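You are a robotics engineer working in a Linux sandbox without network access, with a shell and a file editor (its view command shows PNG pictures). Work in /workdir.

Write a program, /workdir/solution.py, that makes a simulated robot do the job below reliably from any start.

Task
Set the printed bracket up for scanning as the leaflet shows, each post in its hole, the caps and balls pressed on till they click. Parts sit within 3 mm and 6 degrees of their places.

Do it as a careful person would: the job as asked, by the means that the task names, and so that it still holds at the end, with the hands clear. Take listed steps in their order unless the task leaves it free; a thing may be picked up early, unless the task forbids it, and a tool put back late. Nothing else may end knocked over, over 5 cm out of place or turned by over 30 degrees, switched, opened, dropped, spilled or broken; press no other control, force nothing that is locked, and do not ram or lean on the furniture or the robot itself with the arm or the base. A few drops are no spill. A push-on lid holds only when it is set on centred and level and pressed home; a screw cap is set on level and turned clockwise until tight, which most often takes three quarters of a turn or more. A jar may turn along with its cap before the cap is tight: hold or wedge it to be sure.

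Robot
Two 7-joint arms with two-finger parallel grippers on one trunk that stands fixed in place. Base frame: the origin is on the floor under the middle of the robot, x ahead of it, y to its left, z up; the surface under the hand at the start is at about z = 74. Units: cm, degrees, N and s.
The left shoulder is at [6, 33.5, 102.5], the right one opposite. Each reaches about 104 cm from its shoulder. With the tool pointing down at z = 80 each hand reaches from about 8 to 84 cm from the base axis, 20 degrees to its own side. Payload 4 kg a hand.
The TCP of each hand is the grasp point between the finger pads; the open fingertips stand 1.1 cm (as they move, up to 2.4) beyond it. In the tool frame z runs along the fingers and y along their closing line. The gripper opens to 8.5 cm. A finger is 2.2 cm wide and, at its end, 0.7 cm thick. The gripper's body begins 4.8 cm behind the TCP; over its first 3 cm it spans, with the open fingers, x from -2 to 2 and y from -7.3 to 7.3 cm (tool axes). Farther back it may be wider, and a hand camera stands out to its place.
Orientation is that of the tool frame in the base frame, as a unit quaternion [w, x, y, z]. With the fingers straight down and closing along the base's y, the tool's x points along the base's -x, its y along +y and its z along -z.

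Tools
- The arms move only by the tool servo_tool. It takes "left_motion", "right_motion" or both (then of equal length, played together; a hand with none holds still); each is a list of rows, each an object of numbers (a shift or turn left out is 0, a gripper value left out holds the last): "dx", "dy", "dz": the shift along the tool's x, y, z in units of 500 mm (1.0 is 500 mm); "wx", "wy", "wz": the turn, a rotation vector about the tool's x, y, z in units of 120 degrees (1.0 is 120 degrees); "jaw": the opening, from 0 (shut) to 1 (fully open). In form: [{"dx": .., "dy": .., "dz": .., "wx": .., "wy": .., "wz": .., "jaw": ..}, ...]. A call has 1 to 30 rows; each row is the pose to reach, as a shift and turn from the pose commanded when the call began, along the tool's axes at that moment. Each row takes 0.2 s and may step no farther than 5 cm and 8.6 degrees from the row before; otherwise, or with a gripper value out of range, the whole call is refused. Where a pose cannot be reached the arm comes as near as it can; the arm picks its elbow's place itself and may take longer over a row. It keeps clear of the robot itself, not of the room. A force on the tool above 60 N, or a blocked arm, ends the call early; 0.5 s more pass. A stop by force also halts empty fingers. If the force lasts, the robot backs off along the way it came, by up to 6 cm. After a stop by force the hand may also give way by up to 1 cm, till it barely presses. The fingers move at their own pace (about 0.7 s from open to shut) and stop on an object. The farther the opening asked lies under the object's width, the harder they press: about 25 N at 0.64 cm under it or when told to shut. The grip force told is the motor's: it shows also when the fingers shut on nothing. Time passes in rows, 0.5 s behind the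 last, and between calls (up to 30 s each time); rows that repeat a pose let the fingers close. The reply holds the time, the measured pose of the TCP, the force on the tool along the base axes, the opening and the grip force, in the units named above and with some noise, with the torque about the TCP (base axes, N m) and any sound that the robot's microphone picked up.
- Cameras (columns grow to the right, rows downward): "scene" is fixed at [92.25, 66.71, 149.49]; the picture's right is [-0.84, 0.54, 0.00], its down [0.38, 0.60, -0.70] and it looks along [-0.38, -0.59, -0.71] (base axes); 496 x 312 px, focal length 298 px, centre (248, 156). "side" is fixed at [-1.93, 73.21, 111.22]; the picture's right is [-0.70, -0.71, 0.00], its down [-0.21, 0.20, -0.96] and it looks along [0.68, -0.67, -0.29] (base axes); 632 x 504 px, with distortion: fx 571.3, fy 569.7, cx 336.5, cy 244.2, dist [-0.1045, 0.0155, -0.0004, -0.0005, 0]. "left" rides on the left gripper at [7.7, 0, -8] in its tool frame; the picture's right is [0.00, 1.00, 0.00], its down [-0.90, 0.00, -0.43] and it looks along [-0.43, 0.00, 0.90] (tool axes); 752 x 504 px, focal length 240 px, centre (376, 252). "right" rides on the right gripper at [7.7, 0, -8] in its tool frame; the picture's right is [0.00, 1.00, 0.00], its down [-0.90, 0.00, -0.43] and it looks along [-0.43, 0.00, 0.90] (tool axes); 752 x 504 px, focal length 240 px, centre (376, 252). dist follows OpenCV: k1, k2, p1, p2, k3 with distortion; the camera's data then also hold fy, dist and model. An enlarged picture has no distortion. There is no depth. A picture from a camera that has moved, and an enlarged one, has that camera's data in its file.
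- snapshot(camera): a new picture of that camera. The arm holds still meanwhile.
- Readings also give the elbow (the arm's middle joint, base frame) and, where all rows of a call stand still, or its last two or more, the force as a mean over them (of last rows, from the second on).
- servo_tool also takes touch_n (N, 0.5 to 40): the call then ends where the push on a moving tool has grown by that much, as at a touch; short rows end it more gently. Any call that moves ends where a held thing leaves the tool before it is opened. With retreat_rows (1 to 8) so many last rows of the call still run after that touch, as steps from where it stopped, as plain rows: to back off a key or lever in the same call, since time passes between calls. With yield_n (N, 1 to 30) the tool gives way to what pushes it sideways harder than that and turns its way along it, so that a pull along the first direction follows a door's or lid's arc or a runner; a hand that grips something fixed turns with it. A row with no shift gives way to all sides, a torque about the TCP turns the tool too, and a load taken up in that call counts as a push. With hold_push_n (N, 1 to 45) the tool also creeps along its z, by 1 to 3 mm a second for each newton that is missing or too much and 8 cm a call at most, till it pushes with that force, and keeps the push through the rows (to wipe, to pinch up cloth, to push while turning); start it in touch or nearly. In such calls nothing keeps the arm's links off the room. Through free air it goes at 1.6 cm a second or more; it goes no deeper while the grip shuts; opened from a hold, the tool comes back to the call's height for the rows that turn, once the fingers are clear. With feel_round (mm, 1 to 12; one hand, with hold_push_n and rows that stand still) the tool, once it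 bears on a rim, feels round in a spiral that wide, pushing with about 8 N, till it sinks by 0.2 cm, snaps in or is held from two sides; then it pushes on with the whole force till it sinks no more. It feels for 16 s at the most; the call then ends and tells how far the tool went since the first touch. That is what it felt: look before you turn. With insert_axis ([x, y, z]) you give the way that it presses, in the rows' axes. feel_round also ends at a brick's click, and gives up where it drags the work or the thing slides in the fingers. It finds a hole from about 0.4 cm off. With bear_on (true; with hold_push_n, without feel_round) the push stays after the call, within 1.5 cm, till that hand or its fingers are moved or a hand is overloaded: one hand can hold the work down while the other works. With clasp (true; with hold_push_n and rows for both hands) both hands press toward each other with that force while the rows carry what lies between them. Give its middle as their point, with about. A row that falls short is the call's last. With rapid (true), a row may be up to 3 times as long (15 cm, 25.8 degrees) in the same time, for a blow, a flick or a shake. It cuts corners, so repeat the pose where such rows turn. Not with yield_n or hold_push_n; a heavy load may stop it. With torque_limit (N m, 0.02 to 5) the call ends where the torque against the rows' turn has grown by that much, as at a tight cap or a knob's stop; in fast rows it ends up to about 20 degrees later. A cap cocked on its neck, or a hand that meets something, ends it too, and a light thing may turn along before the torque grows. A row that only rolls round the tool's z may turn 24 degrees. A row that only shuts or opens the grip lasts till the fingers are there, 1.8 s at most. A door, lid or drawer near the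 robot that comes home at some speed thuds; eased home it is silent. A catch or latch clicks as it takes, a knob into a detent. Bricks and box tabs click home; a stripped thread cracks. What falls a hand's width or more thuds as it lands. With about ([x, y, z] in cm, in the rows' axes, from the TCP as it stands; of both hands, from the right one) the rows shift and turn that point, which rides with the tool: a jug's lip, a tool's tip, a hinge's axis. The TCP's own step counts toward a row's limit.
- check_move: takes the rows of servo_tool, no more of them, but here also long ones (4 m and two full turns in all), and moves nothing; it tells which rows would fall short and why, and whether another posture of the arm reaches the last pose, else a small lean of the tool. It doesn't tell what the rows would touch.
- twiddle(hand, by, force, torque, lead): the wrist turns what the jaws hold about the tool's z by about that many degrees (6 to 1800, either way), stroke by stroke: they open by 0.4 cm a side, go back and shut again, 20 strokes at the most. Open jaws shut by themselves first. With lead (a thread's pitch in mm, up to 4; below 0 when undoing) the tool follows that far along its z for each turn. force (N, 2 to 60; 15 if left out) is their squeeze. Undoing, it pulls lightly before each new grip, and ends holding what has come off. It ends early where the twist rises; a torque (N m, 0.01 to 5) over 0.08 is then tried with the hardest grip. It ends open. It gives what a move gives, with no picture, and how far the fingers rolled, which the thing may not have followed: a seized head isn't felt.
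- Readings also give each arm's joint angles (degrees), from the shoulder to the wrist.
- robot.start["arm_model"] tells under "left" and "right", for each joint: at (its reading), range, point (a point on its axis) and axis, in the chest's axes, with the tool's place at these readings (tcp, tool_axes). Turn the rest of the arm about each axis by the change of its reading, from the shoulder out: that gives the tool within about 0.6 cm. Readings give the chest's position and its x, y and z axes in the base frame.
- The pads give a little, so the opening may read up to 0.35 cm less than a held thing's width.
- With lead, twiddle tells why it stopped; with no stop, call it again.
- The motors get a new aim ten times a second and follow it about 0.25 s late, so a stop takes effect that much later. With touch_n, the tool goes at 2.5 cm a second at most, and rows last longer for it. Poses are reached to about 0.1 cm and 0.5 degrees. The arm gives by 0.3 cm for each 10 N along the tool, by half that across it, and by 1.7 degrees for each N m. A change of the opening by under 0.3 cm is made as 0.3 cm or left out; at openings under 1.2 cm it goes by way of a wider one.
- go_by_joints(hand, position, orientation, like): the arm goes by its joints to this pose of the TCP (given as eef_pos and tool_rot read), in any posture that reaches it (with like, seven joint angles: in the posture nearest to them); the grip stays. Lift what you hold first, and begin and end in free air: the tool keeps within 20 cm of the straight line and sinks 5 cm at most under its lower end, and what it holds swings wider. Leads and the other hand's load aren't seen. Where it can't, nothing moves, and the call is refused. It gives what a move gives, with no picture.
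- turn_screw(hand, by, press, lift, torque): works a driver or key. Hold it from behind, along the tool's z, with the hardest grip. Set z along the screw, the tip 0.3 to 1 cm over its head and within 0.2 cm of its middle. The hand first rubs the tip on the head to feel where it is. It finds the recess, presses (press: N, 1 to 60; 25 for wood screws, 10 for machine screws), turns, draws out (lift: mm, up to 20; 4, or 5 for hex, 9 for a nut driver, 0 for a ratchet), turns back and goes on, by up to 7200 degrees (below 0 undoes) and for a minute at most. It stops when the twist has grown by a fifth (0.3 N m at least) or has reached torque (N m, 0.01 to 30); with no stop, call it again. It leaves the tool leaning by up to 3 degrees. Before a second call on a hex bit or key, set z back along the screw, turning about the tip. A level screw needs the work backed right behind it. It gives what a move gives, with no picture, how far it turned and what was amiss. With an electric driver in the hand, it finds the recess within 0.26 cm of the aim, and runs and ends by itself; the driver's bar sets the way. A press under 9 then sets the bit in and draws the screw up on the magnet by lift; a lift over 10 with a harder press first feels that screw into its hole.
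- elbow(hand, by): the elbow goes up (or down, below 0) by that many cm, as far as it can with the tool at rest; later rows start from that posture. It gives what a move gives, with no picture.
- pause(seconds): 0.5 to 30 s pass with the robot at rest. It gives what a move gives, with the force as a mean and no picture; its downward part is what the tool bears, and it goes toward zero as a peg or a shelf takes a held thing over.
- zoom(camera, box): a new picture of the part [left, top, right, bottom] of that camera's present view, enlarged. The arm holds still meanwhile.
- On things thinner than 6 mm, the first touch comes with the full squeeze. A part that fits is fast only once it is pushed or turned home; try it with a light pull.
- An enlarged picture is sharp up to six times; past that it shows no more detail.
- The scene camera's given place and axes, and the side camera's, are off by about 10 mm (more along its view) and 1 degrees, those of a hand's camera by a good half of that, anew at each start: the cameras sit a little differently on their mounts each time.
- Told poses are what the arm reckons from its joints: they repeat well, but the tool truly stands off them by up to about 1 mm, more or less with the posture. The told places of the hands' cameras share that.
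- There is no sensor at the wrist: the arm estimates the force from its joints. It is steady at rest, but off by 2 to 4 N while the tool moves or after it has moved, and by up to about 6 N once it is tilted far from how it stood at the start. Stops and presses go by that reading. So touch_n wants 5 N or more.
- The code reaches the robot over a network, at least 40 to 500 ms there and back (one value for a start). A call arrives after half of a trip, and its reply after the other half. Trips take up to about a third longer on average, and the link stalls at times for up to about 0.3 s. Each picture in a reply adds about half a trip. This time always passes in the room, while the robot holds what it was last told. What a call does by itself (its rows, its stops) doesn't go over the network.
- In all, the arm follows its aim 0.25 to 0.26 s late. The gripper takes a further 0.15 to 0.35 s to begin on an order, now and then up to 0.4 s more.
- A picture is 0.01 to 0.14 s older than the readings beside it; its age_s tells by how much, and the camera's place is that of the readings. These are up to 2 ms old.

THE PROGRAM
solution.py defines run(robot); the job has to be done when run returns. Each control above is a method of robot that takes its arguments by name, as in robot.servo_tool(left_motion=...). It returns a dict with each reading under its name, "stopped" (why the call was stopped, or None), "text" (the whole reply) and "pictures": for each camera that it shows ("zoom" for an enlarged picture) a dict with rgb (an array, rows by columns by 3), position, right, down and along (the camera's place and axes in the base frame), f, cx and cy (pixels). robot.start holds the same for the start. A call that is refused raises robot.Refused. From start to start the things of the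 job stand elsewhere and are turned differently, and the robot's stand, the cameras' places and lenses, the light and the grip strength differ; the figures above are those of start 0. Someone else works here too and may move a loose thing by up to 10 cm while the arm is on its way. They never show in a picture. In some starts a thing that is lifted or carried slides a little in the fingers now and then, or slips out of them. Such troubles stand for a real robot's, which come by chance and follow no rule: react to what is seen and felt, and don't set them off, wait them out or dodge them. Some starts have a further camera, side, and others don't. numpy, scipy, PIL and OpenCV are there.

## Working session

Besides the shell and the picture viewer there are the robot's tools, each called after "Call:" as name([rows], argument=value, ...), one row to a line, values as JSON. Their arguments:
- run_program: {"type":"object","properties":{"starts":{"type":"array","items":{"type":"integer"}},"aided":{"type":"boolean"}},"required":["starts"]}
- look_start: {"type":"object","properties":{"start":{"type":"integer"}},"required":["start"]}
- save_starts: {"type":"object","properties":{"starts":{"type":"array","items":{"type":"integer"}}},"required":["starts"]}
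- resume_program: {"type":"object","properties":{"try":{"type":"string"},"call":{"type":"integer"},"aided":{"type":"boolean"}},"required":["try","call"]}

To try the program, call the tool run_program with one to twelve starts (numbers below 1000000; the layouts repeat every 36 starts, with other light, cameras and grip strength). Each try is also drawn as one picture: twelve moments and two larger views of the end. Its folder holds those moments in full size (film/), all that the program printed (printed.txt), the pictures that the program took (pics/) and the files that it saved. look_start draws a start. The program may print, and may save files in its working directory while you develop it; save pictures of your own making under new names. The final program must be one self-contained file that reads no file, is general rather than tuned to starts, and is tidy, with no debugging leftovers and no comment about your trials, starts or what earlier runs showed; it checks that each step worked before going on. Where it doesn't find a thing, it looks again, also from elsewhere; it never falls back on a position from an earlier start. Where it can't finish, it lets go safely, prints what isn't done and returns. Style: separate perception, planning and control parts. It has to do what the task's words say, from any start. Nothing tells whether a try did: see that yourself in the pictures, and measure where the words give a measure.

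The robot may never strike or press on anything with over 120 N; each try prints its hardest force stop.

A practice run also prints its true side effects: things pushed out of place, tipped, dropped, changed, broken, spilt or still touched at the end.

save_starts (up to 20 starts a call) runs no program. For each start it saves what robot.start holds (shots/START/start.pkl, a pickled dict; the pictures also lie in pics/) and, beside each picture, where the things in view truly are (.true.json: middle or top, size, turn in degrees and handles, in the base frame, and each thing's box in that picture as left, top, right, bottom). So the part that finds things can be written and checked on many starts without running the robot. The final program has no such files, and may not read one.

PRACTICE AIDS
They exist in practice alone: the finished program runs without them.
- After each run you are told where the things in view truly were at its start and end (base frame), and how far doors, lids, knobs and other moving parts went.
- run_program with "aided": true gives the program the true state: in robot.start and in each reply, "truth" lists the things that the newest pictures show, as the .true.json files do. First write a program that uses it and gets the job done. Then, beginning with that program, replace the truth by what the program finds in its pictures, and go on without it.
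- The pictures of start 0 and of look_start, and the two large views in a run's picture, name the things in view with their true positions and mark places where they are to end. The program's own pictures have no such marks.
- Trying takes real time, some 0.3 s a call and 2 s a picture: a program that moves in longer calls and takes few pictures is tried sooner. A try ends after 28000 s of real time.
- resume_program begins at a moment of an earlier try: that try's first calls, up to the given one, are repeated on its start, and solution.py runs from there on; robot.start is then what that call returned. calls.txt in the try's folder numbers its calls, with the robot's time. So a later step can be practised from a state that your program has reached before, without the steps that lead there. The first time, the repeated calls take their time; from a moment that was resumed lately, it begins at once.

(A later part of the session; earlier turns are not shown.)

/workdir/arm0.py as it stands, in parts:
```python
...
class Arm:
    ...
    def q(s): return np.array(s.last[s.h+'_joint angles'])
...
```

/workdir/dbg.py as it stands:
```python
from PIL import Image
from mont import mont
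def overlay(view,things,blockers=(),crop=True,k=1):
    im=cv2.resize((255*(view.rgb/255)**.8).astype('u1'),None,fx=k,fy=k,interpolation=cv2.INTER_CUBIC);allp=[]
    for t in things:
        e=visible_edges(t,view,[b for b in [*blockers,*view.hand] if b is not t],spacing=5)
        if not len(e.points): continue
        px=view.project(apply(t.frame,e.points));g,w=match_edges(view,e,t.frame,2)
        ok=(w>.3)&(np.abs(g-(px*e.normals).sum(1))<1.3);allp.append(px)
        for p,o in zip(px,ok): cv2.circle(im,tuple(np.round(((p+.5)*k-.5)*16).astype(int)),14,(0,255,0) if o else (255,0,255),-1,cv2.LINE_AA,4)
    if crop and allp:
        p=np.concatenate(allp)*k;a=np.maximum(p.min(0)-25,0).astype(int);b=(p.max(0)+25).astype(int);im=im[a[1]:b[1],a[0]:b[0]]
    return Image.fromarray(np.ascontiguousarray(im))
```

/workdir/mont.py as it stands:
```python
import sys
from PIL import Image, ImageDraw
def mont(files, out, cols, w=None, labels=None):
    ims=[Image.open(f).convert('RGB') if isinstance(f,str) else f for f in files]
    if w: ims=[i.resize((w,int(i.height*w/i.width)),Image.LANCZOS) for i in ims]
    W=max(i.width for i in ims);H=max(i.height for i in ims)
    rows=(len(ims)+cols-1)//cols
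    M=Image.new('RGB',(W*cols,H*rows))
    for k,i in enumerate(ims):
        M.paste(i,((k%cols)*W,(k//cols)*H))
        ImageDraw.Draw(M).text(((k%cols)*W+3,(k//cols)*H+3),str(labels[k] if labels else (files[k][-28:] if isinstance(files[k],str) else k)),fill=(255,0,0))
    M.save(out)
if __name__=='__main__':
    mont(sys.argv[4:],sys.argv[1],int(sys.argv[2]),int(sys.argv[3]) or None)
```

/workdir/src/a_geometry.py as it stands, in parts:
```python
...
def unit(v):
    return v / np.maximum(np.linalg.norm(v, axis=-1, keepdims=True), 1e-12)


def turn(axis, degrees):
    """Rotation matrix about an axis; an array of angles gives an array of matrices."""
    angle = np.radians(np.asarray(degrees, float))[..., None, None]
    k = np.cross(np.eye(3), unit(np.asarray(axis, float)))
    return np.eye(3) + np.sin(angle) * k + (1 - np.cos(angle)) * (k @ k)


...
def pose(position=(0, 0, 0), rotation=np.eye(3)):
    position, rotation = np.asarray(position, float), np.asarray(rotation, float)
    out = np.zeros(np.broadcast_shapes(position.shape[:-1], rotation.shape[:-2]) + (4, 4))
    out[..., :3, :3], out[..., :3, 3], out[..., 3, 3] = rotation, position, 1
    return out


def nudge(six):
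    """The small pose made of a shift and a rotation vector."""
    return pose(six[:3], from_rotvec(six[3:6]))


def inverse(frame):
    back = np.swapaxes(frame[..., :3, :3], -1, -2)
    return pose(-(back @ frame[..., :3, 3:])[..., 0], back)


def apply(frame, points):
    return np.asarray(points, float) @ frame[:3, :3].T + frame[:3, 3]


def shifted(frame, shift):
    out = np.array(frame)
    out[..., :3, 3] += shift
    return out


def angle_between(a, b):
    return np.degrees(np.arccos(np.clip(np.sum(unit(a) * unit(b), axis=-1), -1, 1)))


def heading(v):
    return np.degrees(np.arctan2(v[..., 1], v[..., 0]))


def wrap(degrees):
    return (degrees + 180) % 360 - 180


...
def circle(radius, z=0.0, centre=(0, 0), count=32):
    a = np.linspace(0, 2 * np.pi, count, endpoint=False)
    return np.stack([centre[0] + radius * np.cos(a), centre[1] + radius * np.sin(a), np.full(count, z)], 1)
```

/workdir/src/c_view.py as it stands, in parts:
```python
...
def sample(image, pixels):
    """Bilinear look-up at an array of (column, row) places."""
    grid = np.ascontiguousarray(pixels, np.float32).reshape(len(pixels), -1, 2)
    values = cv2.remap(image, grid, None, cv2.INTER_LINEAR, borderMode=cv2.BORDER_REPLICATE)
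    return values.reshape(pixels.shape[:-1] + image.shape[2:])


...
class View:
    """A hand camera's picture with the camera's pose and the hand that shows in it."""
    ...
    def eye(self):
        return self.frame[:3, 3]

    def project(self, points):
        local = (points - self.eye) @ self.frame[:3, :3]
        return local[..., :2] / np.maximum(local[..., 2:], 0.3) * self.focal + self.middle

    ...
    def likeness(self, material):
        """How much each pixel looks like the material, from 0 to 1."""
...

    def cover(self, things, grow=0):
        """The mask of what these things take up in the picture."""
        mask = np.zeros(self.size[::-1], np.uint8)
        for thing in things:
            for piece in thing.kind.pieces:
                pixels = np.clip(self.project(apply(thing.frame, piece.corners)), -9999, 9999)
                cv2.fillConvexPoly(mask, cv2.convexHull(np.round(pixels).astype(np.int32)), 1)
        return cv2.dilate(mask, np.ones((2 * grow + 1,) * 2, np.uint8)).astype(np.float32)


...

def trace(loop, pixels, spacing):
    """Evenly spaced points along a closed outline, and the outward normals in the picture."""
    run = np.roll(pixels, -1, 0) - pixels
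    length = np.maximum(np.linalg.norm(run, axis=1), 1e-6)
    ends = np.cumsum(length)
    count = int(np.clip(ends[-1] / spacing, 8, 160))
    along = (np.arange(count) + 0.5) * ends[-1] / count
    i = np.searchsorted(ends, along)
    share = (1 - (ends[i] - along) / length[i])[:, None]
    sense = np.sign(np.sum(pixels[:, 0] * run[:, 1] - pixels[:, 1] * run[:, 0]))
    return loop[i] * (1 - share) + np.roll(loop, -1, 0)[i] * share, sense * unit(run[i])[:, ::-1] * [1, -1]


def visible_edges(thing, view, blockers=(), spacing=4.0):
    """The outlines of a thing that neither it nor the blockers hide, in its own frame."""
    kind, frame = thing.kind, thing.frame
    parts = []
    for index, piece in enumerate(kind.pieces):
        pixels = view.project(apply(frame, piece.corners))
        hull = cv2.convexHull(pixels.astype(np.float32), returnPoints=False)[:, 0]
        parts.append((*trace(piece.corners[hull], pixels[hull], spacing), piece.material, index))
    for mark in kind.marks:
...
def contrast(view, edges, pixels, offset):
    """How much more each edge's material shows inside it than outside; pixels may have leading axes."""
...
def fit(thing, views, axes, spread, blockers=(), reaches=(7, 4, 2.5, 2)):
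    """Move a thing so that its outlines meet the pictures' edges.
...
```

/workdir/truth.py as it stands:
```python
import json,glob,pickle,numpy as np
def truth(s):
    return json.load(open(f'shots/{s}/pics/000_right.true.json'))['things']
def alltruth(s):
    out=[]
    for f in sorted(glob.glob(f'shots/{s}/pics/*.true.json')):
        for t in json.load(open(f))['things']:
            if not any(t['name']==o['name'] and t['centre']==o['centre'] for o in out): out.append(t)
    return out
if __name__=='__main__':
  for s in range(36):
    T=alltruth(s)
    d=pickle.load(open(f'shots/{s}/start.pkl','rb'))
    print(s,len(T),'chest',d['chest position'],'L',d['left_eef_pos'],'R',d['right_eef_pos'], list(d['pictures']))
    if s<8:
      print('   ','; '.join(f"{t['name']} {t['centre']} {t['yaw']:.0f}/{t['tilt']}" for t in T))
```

View /workdir/v/a.png

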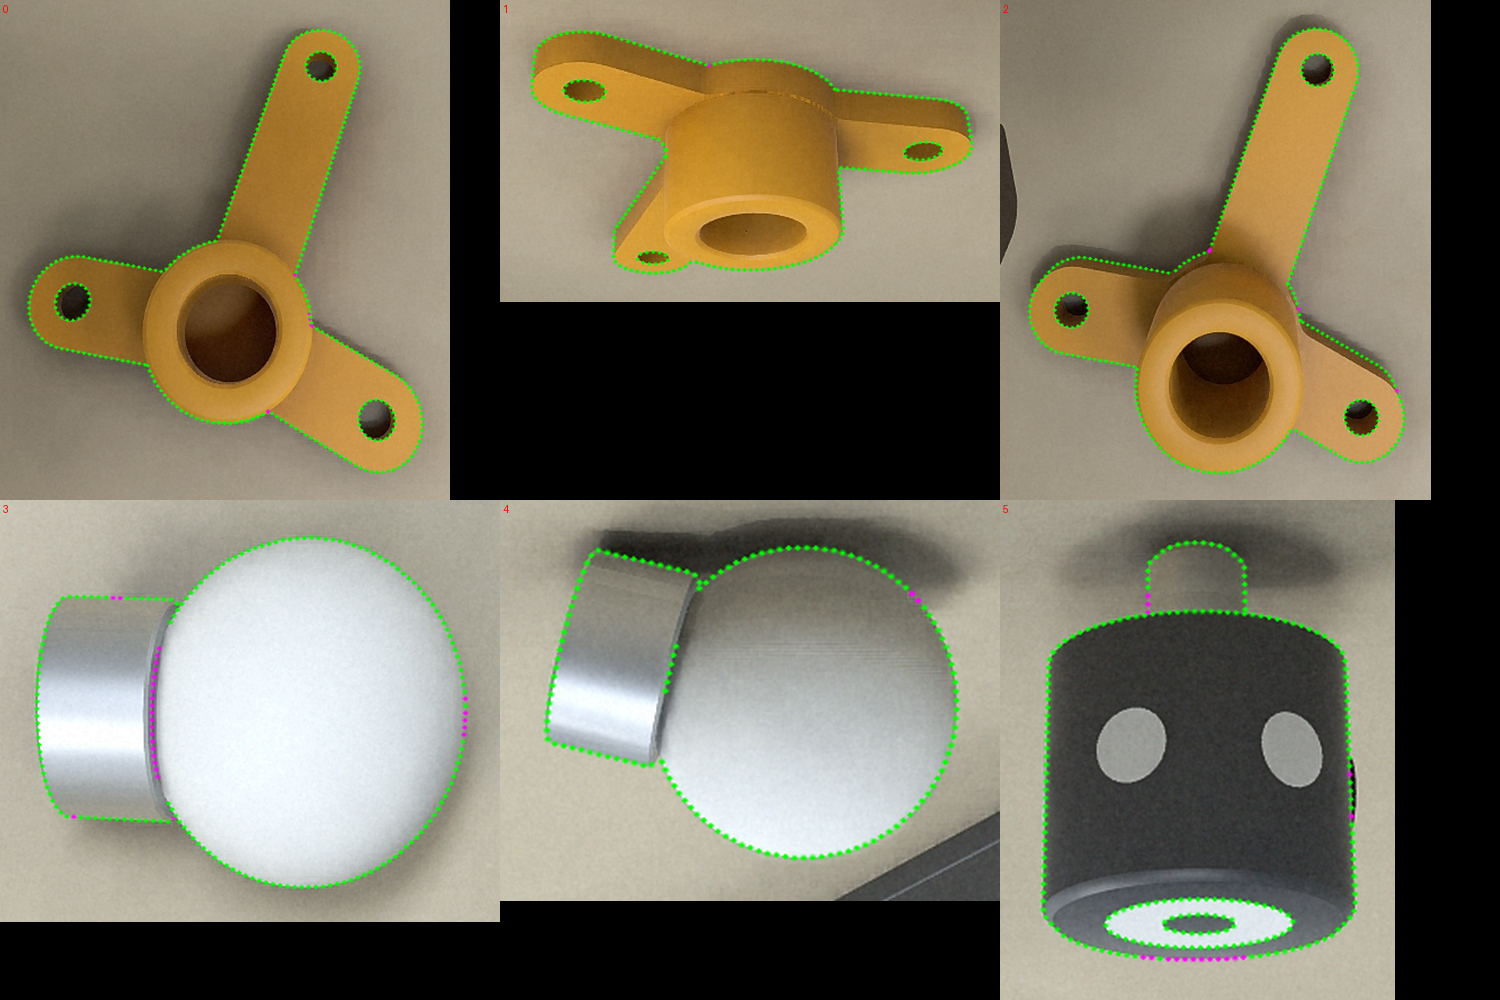

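```bash
cd /workdir; cat > src/b_things.py <<'E'


# =============================================================================
# The things of the job
# =============================================================================

TABLE_Z = 74.0
WORK_AREA = np.array([(24.0, -66.0), (99.0, 72.0)])
PITCH = 4.2
RACK_PITCH = 4.6
PEG_LENGTH = 1.2
JAW_SPAN = 8.52


@dataclass(eq=False)
class Piece:
    """A convex piece of one material."""
    material: str
    corners: np.ndarray

    @cached_property
    def hull(self):
        return ConvexHull(self.corners)

    @cached_property
    def planes(self):
        return np.unique(self.hull.equations.round(5), axis=0)


@dataclass(eq=False)
class Mark:
    """An outline on a level face; its material lies inside it, or outside if it is a hole."""
    material: str
    outline: np.ndarray
    hole: bool = False


@dataclass(eq=False)
class Kind:
    """A kind of thing. Its z axis is up as it stands in the fixture."""
    name: str
    material: str
    pieces: list
    marks: list = field(default_factory=list)
    heart: tuple = (0, 0, 0)   # a point amid its main material
    period: float = 0          # the turn about z after which it looks the same; 0 if it is round
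    tilts: tuple = (0,)        # the tilts at which it can rest on a level top
    holes: tuple = ()          # the mouths of the holes that take pegs
    has_peg: bool = False
    width: float = 0.0         # between the fingers
    grips: tuple = ()          # the points that the middle of the pads may take
    finger_floor: float = -9   # the fingertips stay above this height
    entry: float = 0.0         # how far it goes down from first meeting its seat
    clicks: bool = False

    @cached_property
    def corners(self):
        return np.concatenate([piece.corners for piece in self.pieces])

    @cached_property
    def radius(self):
        return np.linalg.norm(self.corners - self.heart, axis=1).max()

    @cached_property
    def skin(self):
        """Points spread over the surface, for telling how near the hand comes."""
        step = np.clip(self.radius / 16, 0.35, 1.2)
        points = [self.corners]
        for piece in self.pieces:
            for a, b, c in piece.corners[piece.hull.simplices]:
                count = int(max(np.linalg.norm(b - a), np.linalg.norm(c - a), np.linalg.norm(c - b)) / step) + 1
                u, v = np.array(np.tril_indices(count + 1))[..., None] / count
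                points.append(a + u * (b - a) + v * (c - b))
        points = np.concatenate(points)
        return points[np.unique(np.round(points / step), axis=0, return_index=True)[1]]

    def resting(self, tilt):
        """Its frame as it rests at that tilt on the plane z = 0, with its heart over the origin."""
        frame = pose(rotation=turn(Y, tilt)) @ pose(-np.array(self.heart))
        return shifted(frame, -Z * apply(frame, self.corners)[:, 2].min())


@dataclass(eq=False)
class Thing:
    kind: Kind
    frame: np.ndarray

    @property
    def centre(self):
        return apply(self.frame, self.kind.heart)

    @property
    def tilt(self):
        return angle_between(self.frame[:3, 2], Z)

    @property
    def skin(self):
        return apply(self.frame, self.kind.skin)


def lathe(material, *profile, centre=(0, 0)):
    return Piece(material, np.concatenate([circle(r, z, centre) for r, z in profile]))


def box(material, low, high):
    return Piece(material, np.array(np.meshgrid(*zip(low, high)), float).reshape(3, -1).T)


def lattice(columns, rows, pitch, z):
    return [((i - (columns - 1) / 2) * pitch, (j - (rows - 1) / 2) * pitch, z)
            for j in range(rows) for i in range(columns)]


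def peg(material):
    return lathe(material, (0.4, 0), (0.5, 0.1), (0.5, PEG_LENGTH))


def stem(name, material, length, lying):
    top = length - 0.9
    return Kind(name, material,
                [peg('steel'), lathe(material, (1.0, 1.2), (1.0, 1.48)), lathe(material, (0.65, 1.48), (0.65, top)),
                 lathe('steel', (0.35, top), (0.35, length - 0.11), (0.25, length))],
                heart=(0, 0, max(2.9, top - 3)), tilts=(0, lying), has_peg=True, width=1.3,
                grips=[(0, 0, max(3.1, top - 3))], finger_floor=1.9, entry=PEG_LENGTH)


def rack(name, columns, rows):
    x, y = columns * RACK_PITCH / 2, rows * RACK_PITCH / 2
    holes = lattice(columns, rows, RACK_PITCH, 1.8)
    return Kind(name, 'dark', [box('dark', (-x, -y, 0), (x, y, 1.8))],
                [Mark('any', circle(0.6, 1.8, hole), hole=True) for hole in holes],
                heart=(0, 0, 1.8), period=180, holes=holes)


HOLES = lattice(5, 4, PITCH, 0)
STRIPE = np.array([(-10, -8.9, 0), (10, -8.9, 0), (10, -8.1, 0), (-10, -8.1, 0)])
FEET = [(-PITCH, 0), (PITCH, 0), (0, 2 * PITCH)]
BOSS = (0, 0.7)

PLATE = Kind('hole plate', 'grey', [box('grey', (-11.2, -9.2, -2), (11.2, 9.2, 0))],
             [Mark('white', circle(0.87, 0, hole)) for hole in HOLES] + [Mark('amber', STRIPE)],
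             period=360, holes=HOLES)
LEAFLET = Kind('leaflet', 'white', [Piece('white', box('white', (0, -21, 0), (0.2, 21, 30.9)).corners @ turn(Y, 30).T)],
               heart=(2.5, 0, 4.3), period=360)
WIDE_RACK = rack('wide rack', 3, 2)
LONG_RACK = rack('long rack', 4, 1)
REST_POST = Kind('rest post', 'blue',
                 [peg('steel'), lathe('blue', (1.1, 1.2), (1.1, 2.92), (1.01, 3.0)),
                  lathe('steel', (0.4, 3.0), (0.4, 4.0), (0.22, 4.2))],
                 heart=(0, 0, 2.1), tilts=(0, 90), has_peg=True, width=2.2,
                 grips=[(0, 0, 2.2)], finger_floor=1.55, entry=PEG_LENGTH)
CLAMP_POST = Kind('clamp post', 'amber',
                  [peg('amber'), lathe('amber', (0.895, 1.2), (0.895, 3.76), (0.86, 3.8)),
                   lathe('amber', (0.4, 3.8), (0.4, 5.73), (0.28, 5.85))],
                  heart=(0, 0, 2.5), tilts=(0, 90), has_peg=True, width=1.8,
                  grips=[(0, 0, 2.7)], finger_floor=1.6, entry=PEG_LENGTH)
BRACKET = Kind('bracket', 'amber',
               [Piece('amber', np.concatenate([circle(1.15, z, end) for z in (0, 0.8) for end in (BOSS, foot)]))
                for foot in FEET] + [lathe('amber', (2.11, 0), (2.11, 0.8), centre=BOSS),
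                                     lathe('amber', (2.0, 0.8), (2.0, 3.29), (1.89, 3.4), centre=BOSS)],
               [Mark('any', circle(0.46, 0.8, foot), hole=True) for foot in FEET],
               heart=(*BOSS, 0.8), period=360, width=4.0, grips=[(*BOSS, 2.4)], finger_floor=1.3, entry=1.2)
STRAP = Kind('strap', 'red', [box('red', (-5.59, -1, 0), (5.59, 1, 1))],
             [Mark('any', circle(0.49, 1, (x, 0)), hole=True) for x in (-PITCH, PITCH)],
             heart=(0, 0, 0.5), period=180, width=2.0, grips=[(x, 0, 0.5) for x in (-4.2, -3.6, 0, 3.6, 4.2)], entry=2.1)
CAP = Kind('cap', 'dark', [lathe('dark', (1.12, 0), (1.12, 1.34), (0.9, 1.58))],
           heart=(0, 0, 0.8), tilts=(0, 90, 180), width=2.2, grips=[(0, 0, 0.8)], finger_floor=0.3, entry=1.1, clicks=True)
DRUM = Kind('target drum', 'dark', [peg('steel'), lathe('dark', (1.5, 1.2), (1.5, 3.68), (1.38, 3.81))],
            [Mark('white', circle(0.9, 3.81)), Mark('white', circle(0.35, 3.81), hole=True)],
            heart=(0, 0, 2.0), tilts=(0, 90), has_peg=True, width=3.0,
            grips=[(0, 0, 2.6)], finger_floor=1.6, entry=PEG_LENGTH)
SHORT_STEM = stem('short stem', 'green', 5.1, 97)
LONG_STEM = stem('long stem', 'dark', 9.3, 93)
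BALL = Kind('ball', 'white',
            [lathe('steel', (0.905, 0), (0.905, 0.94), (0.85, 1.0)),
             lathe('white', *[(1.406 * np.sin(a), 2.19 - 1.406 * np.cos(a)) for a in np.linspace(0.55, 3.1, 16)])],
            heart=(0, 0, 2.19), tilts=(76.4, 0), width=2.8, grips=[(0, 0, 2.19)], entry=0.9, clicks=True)


@dataclass(eq=False)
class Seat:
    """A part's place: the column and row of the holes under it, and its foot's height over the plate."""
    kind: Kind
    column: float
    row: float
    height: float = -PEG_LENGTH

    def frame(self, plate):
        return plate.frame @ pose((self.column * PITCH, self.row * PITCH, self.height))


LEAFLET_STEPS = [
    [Seat(REST_POST, -1, -0.5), Seat(REST_POST, 1, -0.5), Seat(REST_POST, 0, 1.5)],
    [Seat(CLAMP_POST, -1, 0.5), Seat(CLAMP_POST, 1, 0.5)],
    [Seat(BRACKET, 0, -0.5, 1.8)],
    [Seat(STRAP, 0, 0.5, 2.6)],
    [Seat(CAP, -1, 0.5, 3.6), Seat(CAP, 1, 0.5, 3.6)],
    [Seat(DRUM, 2, 1.5)],
    [Seat(SHORT_STEM, -1, -1.5), Seat(LONG_STEM, 2, -0.5), Seat(LONG_STEM, -2, 1.5)],
    [Seat(BALL, -1, -1.5, 3.0), Seat(BALL, 2, -0.5, 7.2), Seat(BALL, -2, 1.5, 7.2)],
]
SEATS = [seat for step in LEAFLET_STEPS for seat in step]
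SURROUNDINGS = (PLATE, LEAFLET, WIDE_RACK, LONG_RACK)
PARTS = (BRACKET, STRAP, REST_POST, SHORT_STEM, CLAMP_POST, LONG_STEM, DRUM, CAP, BALL)


def fingertip(opening):
    """How far the fingertips stand beyond the TCP."""
    return np.sqrt(5.715 ** 2 - (3.757 - (8.5 - opening) / 2) ** 2) - 3.29


def finger_boxes(opening):
    """The pads, their backs and the knuckles as (low, high) corners in the tool frame."""
    tip, y = fingertip(opening), opening / 2
    one = np.array([[(-1.1, y, tip - 3.75), (1.1, y + 0.7, tip)],
                    [(-0.75, y + 0.7, tip - 3.75), (0.75, y + 1.3, tip - 0.6)],
                    [(-1.4, y, tip - 5.5), (1.4, y + 3.2, tip - 3.8)]])
    return np.concatenate([one, np.sort(one * [1, -1, 1], axis=1)])


BODY_BOXES = np.array([[(-2, 0.9, -8), (2, 6.7, -3)], [(-2, -6.7, -8), (2, -0.9, -3)],    # linkage
                       [(-3, -4.3, -12), (3, 4.3, -4.8)],                                 # palm
                       [(-5.4, -2.5, -12), (-3, 2.5, -7.7)],                              # cable block
                       [(3, -1.6, -11.2), (9.7, 1.6, -7.7)], [(3, -5, -17), (8, 5, -13)],   # cameras
                       [(-4.5, -4.5, -36), (4.5, 4.5, -9.5)]])                            # wrist


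@lru_cache(maxsize=None)
def hand_in_view(opening):
    """The parts of the gripper that its own camera sees."""
    boxes = np.concatenate([finger_boxes(opening), BODY_BOXES[:3]])
    return Kind('hand', 'dark', [box('dark', low, high) for low, high in boxes])
E
cat > /tmp/t.py <<'E'
for f in ('src/a_geometry.py','src/b_things.py','src/c_view.py','dbg.py'): exec(open(f).read())
import pickle,time
for k in (*SURROUNDINGS,*PARTS):
    t0=time.time();print(k.name,len(k.skin),round(time.time()-t0,2),[k.resting(t)[2,3].round(2) for t in k.tilts])
print([fingertip(w).round(2) for w in (0,2.1,4.27,8.52)])
log=pickle.load(open('runs/007_start0/log.pkl','rb'))
import glob,json
st=pickle.load(open('shots/0/start.pkl','rb'))
def q2R(q): return Rotation.from_quat([q[1],q[2],q[3],q[0]]).as_matrix()
DC={'left':nudge([-0.30,-0.27,-0.12,0.27,0.3,0.1]),'right':nudge([-0.152,-0.33,-0.23,-0.25,-0.06,0.38])}
ims=[]
for h in ('left','right'):
    T=pose(st[h+'_eef_pos'],q2R(st[h+'_tool_rot']))
    v=View(st['pictures'][h],DC[h],np.ones(3)*150,[Thing(hand_in_view(8.5),T)])
    m=v.cover(v.hand);im=v.rgb.copy();im[...,0]+=m*70;ims.append(Image.fromarray(np.clip(im,0,255).astype('u1')))
mont(ims,'v/a.png',2)
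E
python /tmp/t.py
```

```text
hole plate 1138 0.01 [np.float64(2.0)]
leaflet 1301 0.02 [np.float64(0.1)]
wide rack 1202 0.01 [np.float64(0.0)]
long rack 710 0.01 [np.float64(0.0)]
bracket 534 0.04 [np.float64(0.0)]
strap 614 0.0 [np.float64(0.0)]
rest post 248 0.02 [np.float64(0.0), np.float64(1.1)]
short stem 257 0.03 [np.float64(0.0), np.float64(1.17)]
clamp post 244 0.03 [np.float64(0.0), np.float64(0.9)]
long stem 449 0.04 [np.float64(0.0), np.float64(1.09)]
target drum 387 0.02 [np.float64(0.0), np.float64(1.5)]
cap 178 0.01 [np.float64(0.0), np.float64(1.12), np.float64(1.58)]
ball 335 0.04 [np.float64(0.89), np.float64(0.0)]
[np.float64(2.4), np.float64(2.4), np.float64(2.18), np.float64(1.01)]
```

View /workdir/v/a.png

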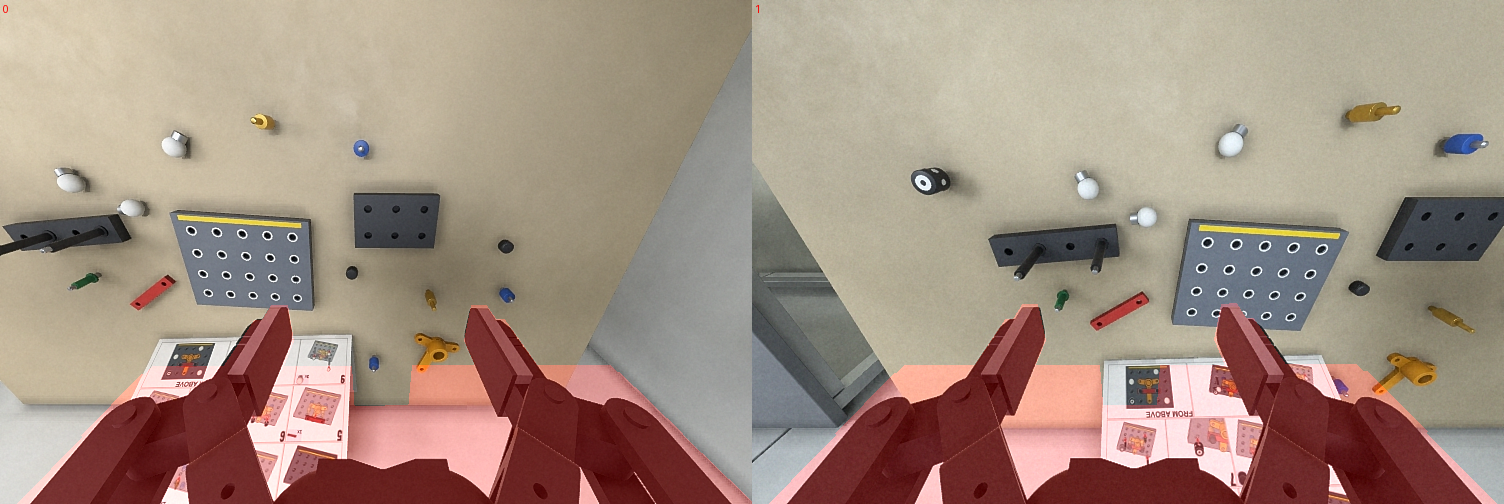

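```bash
cd /workdir; python - <<'E'
s=open('src/b_things.py').read()
a=s.index('BODY_BOXES = ')
s=s[:a]+'''BODY_BOXES = np.array([[(-2, -6.7, -8), (2, 6.7, -3)],          # linkage
                       [(-3, -4.3, -12), (3, 4.3, -4.8)],       # palm
                       [(-5.4, -2.5, -12), (-3, 2.5, -7.7)],    # cable block
                       [(3, -1.6, -11.2), (9.7, 1.6, -7.7)],    # camera
                       [(3, -5, -17), (8, 5, -13)],             # vision module
                       [(-4.5, -4.5, -36), (4.5, 4.5, -9.5)]])  # wrist


@lru_cache(maxsize=None)
def hand_in_view(opening):
    """The parts of the gripper that its own camera sees."""
    pieces = [box('dark', low, high) for low, high in finger_boxes(opening)]
    root = box('dark', (-2, 0.6, -9), (2, 5.5, -7)).corners
    links = [Piece('dark', np.concatenate([pieces[i].corners * [1.3, 1, 1], root * [1, side, 1]]))
             for i, side in ((2, 1), (5, -1))]
    return Kind('hand', 'dark', pieces + links + [box('dark', (-3.7, -2, -12), (3.7, 2, -6))])
'''
open('src/b_things.py','w').write(s)
s=open('src/c_view.py').read()
old=s[s.index('def trace('):s.index('def visible_edges')]
new='''def trace(loop, pixels, spacing):
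    """Points about a spacing apart along a closed outline, and the outward normals in the picture."""
    run = np.roll(pixels, -1, 0) - pixels
    length = np.clip(np.linalg.norm(run, axis=1), 1e-6, 600)
    ends = np.cumsum(length)
    count = int(np.clip(ends[-1] / spacing, 8, 160))
    along = (np.arange(count) + 0.5) * ends[-1] / count
    i = np.searchsorted(ends, along)
    share = (1 - (ends[i] - along) / length[i])[:, None]
    sense = np.sign(np.sum(pixels[:, 0] * run[:, 1] - pixels[:, 1] * run[:, 0]))
    return loop[i] * (1 - share) + np.roll(loop, -1, 0)[i] * share, sense * unit(run[i])[:, ::-1] * [1, -1]


'''
s=s.replace(old,new)
s=s.replace('''    def cover(self, things, grow=0):
        """The mask of what these things take up in the picture."""
        mask = np.zeros(self.size[::-1], np.uint8)
        for thing in things:
            for piece in thing.kind.pieces:
                pixels = np.clip(self.project(apply(thing.frame, piece.corners)), -9999, 9999)
                cv2.fillConvexPoly(mask, cv2.convexHull(np.round(pixels).astype(np.int32)), 1)
        return cv2.dilate(mask, np.ones((2 * grow + 1,) * 2, np.uint8)).astype(np.float32)
''','''    def open_area(self, things):
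        """A mask that is 1 where neither the hand nor any of these things shows."""
        mask = np.ones(self.size[::-1], np.uint8)
        for thing in [*things, *self.hand]:
            for piece in thing.kind.pieces:
                points = apply(thing.frame, piece.corners)
                if ((points - self.eye) @ self.frame[:3, 2]).max() > 1:
                    pixels = np.clip(self.project(points), -30000, 30000)
                    cv2.fillConvexPoly(mask, cv2.convexHull(np.round(pixels).astype(np.int32)), 0)
        return cv2.erode(mask, np.ones((5, 5), np.uint8), borderValue=0).astype(np.float32)
''')
open('src/c_view.py','w').write(s)
E
cat > src/d_search.py <<'E'


def outline_score(kind, frame, shifts, views, masks):
    """How well the kind's colours start at its outlines, for each shift of the frame; 1 at best."""
    total, count = np.zeros((2, len(shifts)))
    for view, mask in zip(views, masks):
        scale = view.scale(apply(frame, kind.heart))
        edges = visible_edges(Thing(kind, frame), view, spacing=max(3.0, 0.07 * kind.radius * scale))
        edges = edges[edges.materials != 'any']
        if len(edges.points):
            pixels = view.project(apply(frame, edges.points) + shifts[:, None])
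            weight = sample(mask, pixels) * np.where(edges.materials == kind.material, 1.0, 0.5)
            offset = max(1.5, scale * np.clip(0.05 * kind.radius, 0.2, 0.45))
            total += np.sum(weight * contrast(view, edges, pixels, offset), axis=1)
            count += weight.sum(1)
    return total / (count + 6)


def grid_about(span, step):
    ticks = np.arange(-round(span / step), round(span / step) + 1) * step
    return np.stack(np.meshgrid(ticks, ticks, [0.0]), -1).reshape(-1, 3)


def best_nearby(kind, frame, span, yaws, views, masks):
    """The best scoring pose among level shifts and turns of a frame about its heart."""
    heart = apply(frame, kind.heart)
    shifts = grid_about(span, np.clip(kind.radius / 16, 0.2, 0.7))
    best = (-1.0, frame)
    for yaw in yaws:
        turned = pose(heart, turn(Z, yaw)) @ shifted(frame, -heart)
        scores = outline_score(kind, turned, shifts, views, masks)
        if scores.max() > best[0]:
            best = (scores.max(), shifted(turned, shifts[scores.argmax()]))
    return best


def yaws_of(kind, tilt):
    period = kind.period if tilt % 180 == 0 else 360
    return np.arange(0, period or 1, 6 if kind.radius > 5 else 20)


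def settle(thing, views, blockers):
    """Fit a thing that rests on a level top."""
    may_turn = thing.kind.period > 0 or 20 < thing.tilt < 160
    near = [view for view in views if view.scale(thing.centre) > 25]
    reaches = (16, 10, 6, 4, 2.5, 2) if near else (6, 4, 2.5, 2)
    return fit(thing, views, np.eye(3), [0.5, 0.5, 0.03, 0, 0, 6 * may_turn], blockers, reaches)


def calibrate(views, plate):
    """From views of the plate, the camera's true pose against its told one, and the plate's pose."""
    holes, sightings = np.array(HOLES), []
    for view in views:
        seen, _ = fit(plate, [view], np.eye(3), [1, 1, 0.3, 0, 0, 2], reaches=(12, 8, 5, 3))
        seen, support = fit(seen, [view], np.eye(3), [0.5, 0.5, 0.5, 1, 1, 1], reaches=(3, 2, 2))
        pixels = view.project(apply(seen.frame, holes))
        shown = sample(view.open_area([]), pixels[None])[0] > 0.9
        if support > 0.5 and shown.sum() >= 10:
            sightings.append((view, holes[shown], pixels[shown]))
    spread = np.array([0.6] * 3 + [0.6] * 3 + [2, 2, 0.05, 0.05, 0.05, 3])

    def misses(values):
        mount, moved = nudge(values[:6] * spread[:6]), plate.frame @ nudge(values[6:] * spread[6:])
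        rows = [values]
        for view, points, pixels in sightings:
            carried = apply(view.frame @ inverse(view.told @ mount) @ moved, points)
            rows.append((view.project(carried) - pixels).ravel() / (0.08 * view.scale(plate.centre)))
        return np.concatenate(rows)

    values = least_squares(misses, np.zeros(12), loss='soft_l1').x * spread
    return nudge(values[:6]), Thing(PLATE, plate.frame @ nudge(values[6:])), len(sightings)


class World:
    """What is known of the table: the things that stand loose on it, and the parts already seated."""

    def __init__(self):
        self.loose = []
        self.seated = []

    def all_of(self, kind):
        return [thing for thing in self.loose if thing.kind is kind]

    @property
    def plate(self):
        return next(iter(self.all_of(PLATE)), None)

    def things(self, without=None):
        placed = [Thing(seat.kind, seat.frame(self.plate)) for seat in self.seated] if self.plate else []
        return [thing for thing in self.loose if thing is not without] + placed

    def missing(self, kind):
        due = 1 if kind in SURROUNDINGS else sum(seat.kind is kind and seat not in self.seated for seat in SEATS)
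        return due - len(self.all_of(kind))

    def floor(self, points):
        """The height of the table, plate or rack under each point."""
        height = np.full(points.shape[:-1], TABLE_Z)
        for block in self.loose:
            if block.kind.holes:
                extent = block.kind.corners.max(0)
                inside = np.all(np.abs(apply(inverse(block.frame), points)[..., :2]) < extent[:2], axis=-1)
                height[inside] = apply(block.frame, extent)[2]
        return height

    def masks(self, kind, views, without=None):
        """For each view, where no known thing could be taken for this kind."""
        alike = [thing for thing in self.things(without) if thing.kind is LEAFLET or thing.kind.material == kind.material
                 or (thing.kind is DRUM and kind is BALL)]
        return [view.open_area(alike) for view in views]

    def seeds(self, kind, tilt, views, masks):
        """Frames at which the views agree on a patch of the kind's material, and how far each may be off."""
        resting = kind.resting(tilt)
        if kind is LEAFLET:
            return [shifted(resting, (86, y, TABLE_Z)) for y in (-12, 12)], 12.5
        size = np.linalg.norm(apply(resting, kind.corners)[:, :2], axis=1).max() / 2
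        step = np.clip(size / 4, 0.3, 1.0)
        floor = np.stack(np.meshgrid(*[np.arange(a, b, step) for a, b in WORK_AREA.T], [TABLE_Z]), -1)[:, :, 0]
        if kind in PARTS:
            floor[..., 2] = self.floor(floor)
        votes, count = np.zeros((2,) + floor.shape[:2], np.float32)
        for view, mask in zip(views, masks):
            pixels = view.project(floor + apply(resting, kind.heart))
            shown = sample(mask, pixels)
            votes += shown * sample(view.likeness(kind.material), pixels)
            count += shown
        share = votes / (count + 0.3)
        patch = cv2.GaussianBlur(share, (0, 0), size / step) - 0.5 * cv2.GaussianBlur(share, (0, 0), 2.5 * size / step)
        peaks = (patch == cv2.dilate(patch, np.ones((7, 7)))) & (patch > 0.04)
        order = np.argsort(-patch[peaks])[:self.missing(kind) + (2 if size > 2 else 5)]
        return [shifted(resting, point) for point in floor[peaks][order]], 0.6 + 0.8 * size

    def candidates(self, kind, tilt, views):
        """Things of this kind that the views may show at this tilt, each with a merit from 0 to 1."""
        masks = self.masks(kind, views)
        frames, span = self.seeds(kind, tilt, views, masks)
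        starts = [(frame, span) for frame in frames]
        if kind is LONG_STEM and tilt == 0:
            starts += [(pose(apply(block.frame, hole) - PEG_LENGTH * Z), 0.4)
                       for block in self.all_of(LONG_RACK) for hole in block.kind.holes]
        found = []
        for frame, span in starts:
            heart = apply(frame, kind.heart)
            worth = [view.scale(heart) * sample(mask, view.project(heart + grid_about(span, span / 2))[None]).mean()
                     for view, mask in zip(views, masks)]
            chosen = [i for i in np.argsort(worth)[::-1][:3] if worth[i] > 0.5]
            some, their_masks = [views[i] for i in chosen], [masks[i] for i in chosen]
            yaws = np.arange(-16, 17, 4) if kind is LEAFLET else yaws_of(kind, tilt)
            score, frame = best_nearby(kind, frame, span, yaws, some, their_masks)
            if score > 0.1:
                found.append(self.appraise(Thing(kind, frame), some, their_masks))
        return found

    def appraise(self, thing, views, masks, without=None):
        """Fit a thing to the views; its merit joins how well colours and edges bear it out."""
        thing, support = settle(thing, views, self.things(without))
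        score = outline_score(thing.kind, thing.frame, np.zeros((1, 3)), views, masks)[0]
        return np.sqrt(max(score, 0) * support), thing

    def search(self, views, kinds=SURROUNDINGS + PARTS):
        """Look in the views for every thing of these kinds whose place is not known."""
        for kind in kinds:
            found = []
            for tilt in kind.tilts:
                if len(apart([item for item in found if item[0] > SURE])) < self.missing(kind):
                    found += self.candidates(kind, tilt, views)
            self.loose += apart([item for item in found if item[0] > LIKELY])[:max(self.missing(kind), 0)]

    def refind(self, thing, view):
        """Bring a loose thing's pose up to date from a view; forget it and return False if it is gone."""
        masks = self.masks(thing.kind, [view], without=thing)
        _, frame = best_nearby(thing.kind, thing.frame, 0.8, [0], [view], masks)
        merit, seen = self.appraise(Thing(thing.kind, frame), [view], masks, without=thing)
        if merit > LIKELY:
            thing.frame = seen.frame
        else:
            self.loose.remove(thing)
        return merit > LIKELY

    def update(self, view):
        """Check every loose thing that a wide view shows well, and search for those that have moved."""
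        for thing in list(self.loose):
            others = [other for other in self.things(thing) if other.kind is not PLATE
                      and np.linalg.norm(other.centre - view.eye) < np.linalg.norm(thing.centre - view.eye)]
            shown = sample(view.open_area(others), view.project(thing.skin)[None]).mean()
            if thing.kind is not LEAFLET and shown > (0.6 if thing.kind is PLATE else 0.85) and view.scale(thing.centre) > 7:
                self.refind(thing, view)
        self.search([view])


SURE, LIKELY = 0.6, 0.35


def apart(found):
    """The things among (merit, thing) pairs that overlap no better one, the best first."""
    kept = []
    for _, thing in sorted(found, key=lambda item: -item[0]):
        if all(np.linalg.norm((thing.centre - other.centre)[:2]) > 0.7 * thing.kind.radius for other in kept):
            kept.append(thing)
    return kept
E
cat > lib.py <<'E'
import glob,json,pickle,time,sys,os
for f in sorted(glob.glob('/workdir/src/*.py')): exec(compile(open(f).read(),f,'exec'))
exec(open('/workdir/dbg.py').read())
from truth import alltruth
np.set_printoptions(precision=2,suppress=True,linewidth=200)
def q2R(q): return Rotation.from_quat([q[1],q[2],q[3],q[0]]).as_matrix()
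NAMES={'hole plate':PLATE,'rest post':REST_POST,'clamp post':CLAMP_POST,'printed bracket':BRACKET,'clamp strap':STRAP,'long stem':LONG_STEM,'short stem':SHORT_STEM,'target drum':DRUM,'clamp cap':CAP,'reference ball':BALL}
def mid(t): c=t.kind.corners;return apply(t.frame,(c.min(0)+c.max(0))/2)
def compare(world,s,tol=1.):
    out=[];used=[]
    for t in alltruth(s%36):
        c=world.all_of(NAMES[t['name']]);d=[np.linalg.norm(mid(x)-t['centre']) for x in c]
        if not d or min(d)>tol: out.append(f"MISS {t['name']} {t['centre']} {min(d) if d else -1:.1f}")
        else: used.append(min(d))
    return out,used
def draw(view,things,k=1):
    im=np.ascontiguousarray(cv2.resize(view.rgb.astype('u1'),None,fx=k,fy=k))
    for t in things:
        e=visible_edges(t,view,view.hand,spacing=3)
        for p in view.project(apply(t.frame,e.points)): cv2.circle(im,tuple(np.round((p+.5)*k-.5).astype(int)),0,(255,0,255),-1)
    return Image.fromarray(im)
E
cat > /tmp/t.py <<'E'
exec(open('lib.py').read())
ims=[]
for s in range(36):
    st=pickle.load(open(f'shots/{s}/start.pkl','rb'));vs=[]
    for h in ('left','right'):
        T=pose(st[h+'_eef_pos'],q2R(st[h+'_tool_rot']));p=st['pictures'][h]
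        vs.append(View(p,np.eye(4),np.median(p['rgb'][100:290,200:550].reshape(-1,3),0),[Thing(hand_in_view(8.5),T)]))
    w=World();t0=time.time()
    f=w.candidates(PLATE,0,vs);w.loose+=apart(f)[:1];g=w.candidates(LEAFLET,0,vs);w.loose+=apart(g)[:1]
    tp=alltruth(s)[0]
    print(s,round(time.time()-t0,1),[round(float(m),2) for m,_ in f],mid(w.plate)-tp['centre'],round(wrap(heading(w.plate.frame[:3,0])-tp['yaw']),1),'leaf',[round(float(m),2) for m,_ in g],w.loose[-1].frame[:3,3],round(heading(w.loose[-1].frame[:3,0]),1))
    ims.append(draw(vs[s%2],w.loose))
mont(ims[:12],'v/a.png',3,560)
E
python /tmp/t.py
```

```text
0 4.3 [0.67, 0.17, 0.16] [0.15 0.   0.  ] 0.3 leaf [0.66, 0.32] [81.44 -4.37 74.1 ] 2.2
1 3.5 [0.27, 0.11, 0.16] [ 0.49  0.71 -0.  ] 179.4 leaf [0.68, 0.46] [86.56 -5.14 74.1 ] 3.0
2 3.5 [0.36, 0.17, 0.21] [-0.05  0.12 -0.  ] -1.8 leaf [0.29, 0.64] [81.89 10.53 74.1 ] 0.0
3 2.6 [0.41, 0.18] [0.59 0.17 0.01] 0.4 leaf [0.74, 0.11] [ 85.22 -16.05  74.1 ] -1.7
4 4.3 [0.3] [ 0.39 -0.28 -0.  ] -1.0 leaf [0.28, 0.45] [88.72  3.81 74.1 ] -3.3
5 3.7 [0.53, 0.21] [-0.23  0.08  0.01] 0.4 leaf [0.52, 0.3] [ 81.96 -11.48  74.1 ] -4.3
6 3.6 [0.6, 0.19] [-0.3  -0.35 -0.01] 0.2 leaf [0.43, 0.89] [82.39  2.66 74.1 ] -5.2
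7 3.8 [0.63, 0.19] [-0.28  0.41 -0.  ] -0.4 leaf [0.69, 0.47] [88.85 -4.44 74.1 ] -0.0
8 3.9 [0.61, 0.12, 0.19] [ 0.8   0.16 -0.  ] -0.4 leaf [0.76, 0.47] [89.03 -6.29 74.1 ] 0.4
9 3.9 [0.37, 0.14] [-0.44 -0.29 -0.  ] 0.2 leaf [0.57, 0.37] [87.25 -2.86 74.1 ] 0.2
10 4.4 [0.54, 0.2] [-0.44  0.01  0.01] 0.2 leaf [0.5, 0.86] [83.77  2.16 74.1 ] -1.6
11 4.0 [0.47, 0.15, 0.14] [ 0.09 -0.2  -0.02] -0.5 leaf [0.34, 0.58] [84.53  2.09 74.1 ] -1.2
12 4.6 [0.1, 0.36, 0.21] [-0.44 -0.77 -0.  ] 1.5 leaf [0.6, 0.33] [84.95 -6.23 74.1 ] 0.5
13 3.9 [0.25, 0.16, 0.19] [-0.41 -0.51  0.  ] 179.4 leaf [0.39, 0.34] [88.42 -6.66 74.1 ] 3.6
14 4.0 [0.07, 0.59, 0.16] [-0.4   0.36  0.  ] -0.7 leaf [0.68, 0.28] [ 86.73 -19.78  74.1 ] -2.2
15 4.7 [0.4, 0.18, 0.13] [0.81 0.22 0.  ] 1.8 leaf [0.81, 0.81] [85.28 -1.51 74.1 ] -0.7
16 3.2 [0.4, 0.2, 0.22] [-0.31 -0.24  0.  ] -0.2 leaf [0.56, 0.25] [85.79 -4.41 74.1 ] -3.0
17 5.0 [0.21, 0.42] [ 0.85  0.16 -0.  ] 0.4 leaf [0.32, 0.67] [82.61  4.06 74.1 ] -1.5
18 4.7 [0.18, 0.46, 0.12] [0.   0.48 0.  ] 0.4 leaf [0.55, 0.58] [89.08  1.95 74.1 ] -3.0
19 4.8 [0.32] [-0.23 -0.01 -0.  ] -0.3 leaf [0.45, 0.74] [82.3   1.51 74.1 ] 1.0
20 4.6 [0.16, 0.41] [-0.53 -0.5  -0.  ] -0.4 leaf [0.34, 0.73] [88.74  9.25 74.1 ] -1.9
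21 3.8 [0.21, 0.43, 0.13] [-0.92 -0.61  0.  ] -0.6 leaf [0.56, 0.56] [82.84  0.44 74.1 ] -3.8
22 3.5 [0.47, 0.2, 0.18] [-0.3  -0.28  0.01] -0.2 leaf [0.67, 0.68] [81.34 -0.66 74.1 ] -7.4
23 3.6 [0.41, 0.19, 0.17] [ 0.12  0.03 -0.01] -0.4 leaf [0.77, 0.34] [84.2 -2.9 74.1] -3.1
24 3.5 [0.45, 0.18] [ 0.54 -0.18  0.  ] -0.6 leaf [0.65, 0.4] [89.18 -6.68 74.1 ] 4.2
25 3.5 [0.18, 0.18, 0.42] [-0.04  0.05 -0.  ] -2.4 leaf [0.67, 0.32] [78.57 -1.92 74.1 ] -7.8
26 3.0 [0.53, 0.19] [-0.27 -0.06 -0.01] 1.0 leaf [0.36, 0.59] [84.39  3.2  74.1 ] 4.8
27 4.3 [0.18, 0.34, 0.13] [ 0.03 -1.3  -0.  ] 0.4 leaf [0.64, 0.64] [83.24 -0.13 74.1 ] -0.1
28 3.8 [0.13, 0.38, 0.3] [0.11 1.39 0.  ] 0.1 leaf [0.24, 0.46] [82.72  7.33 74.1 ] 2.7
29 3.2 [0.58, 0.21, 0.23] [ 0.33 -0.42 -0.01] 0.2 leaf [0.52, 0.19] [84.1  -9.28 74.1 ] -0.8
30 3.6 [0.59, 0.19, 0.19] [-0.12 -0.49 -0.  ] -0.1 leaf [0.42, 0.71] [88.6   2.49 74.1 ] 3.4
31 3.2 [0.44, 0.15] [-0.63  0.12 -0.01] -0.5 leaf [0.79, 0.34] [83.28 -8.08 74.1 ] 0.7
32 3.7 [0.45, 0.12] [ 0.09 -0.38 -0.01] -0.2 leaf [0.36, 0.61] [81.09  6.49 74.1 ] 6.2
33 3.9 [0.08, 0.16, 0.45] [-0.21 -0.35 -0.  ] -0.0 leaf [0.79, 0.43] [ 82.77 -10.25  74.1 ] 1.6
34 3.5 [0.54, 0.2, 0.33] [-0.7   0.48  0.01] -0.1 leaf [0.28, 0.65] [82.98  8.77 74.1 ] -0.2
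35 2.6 [0.34, 0.21, 0.19] [ 0.08 -0.79 -0.  ] -0.3 leaf [0.29, 0.57] [82.29  5.2  74.1 ] 3.4
```

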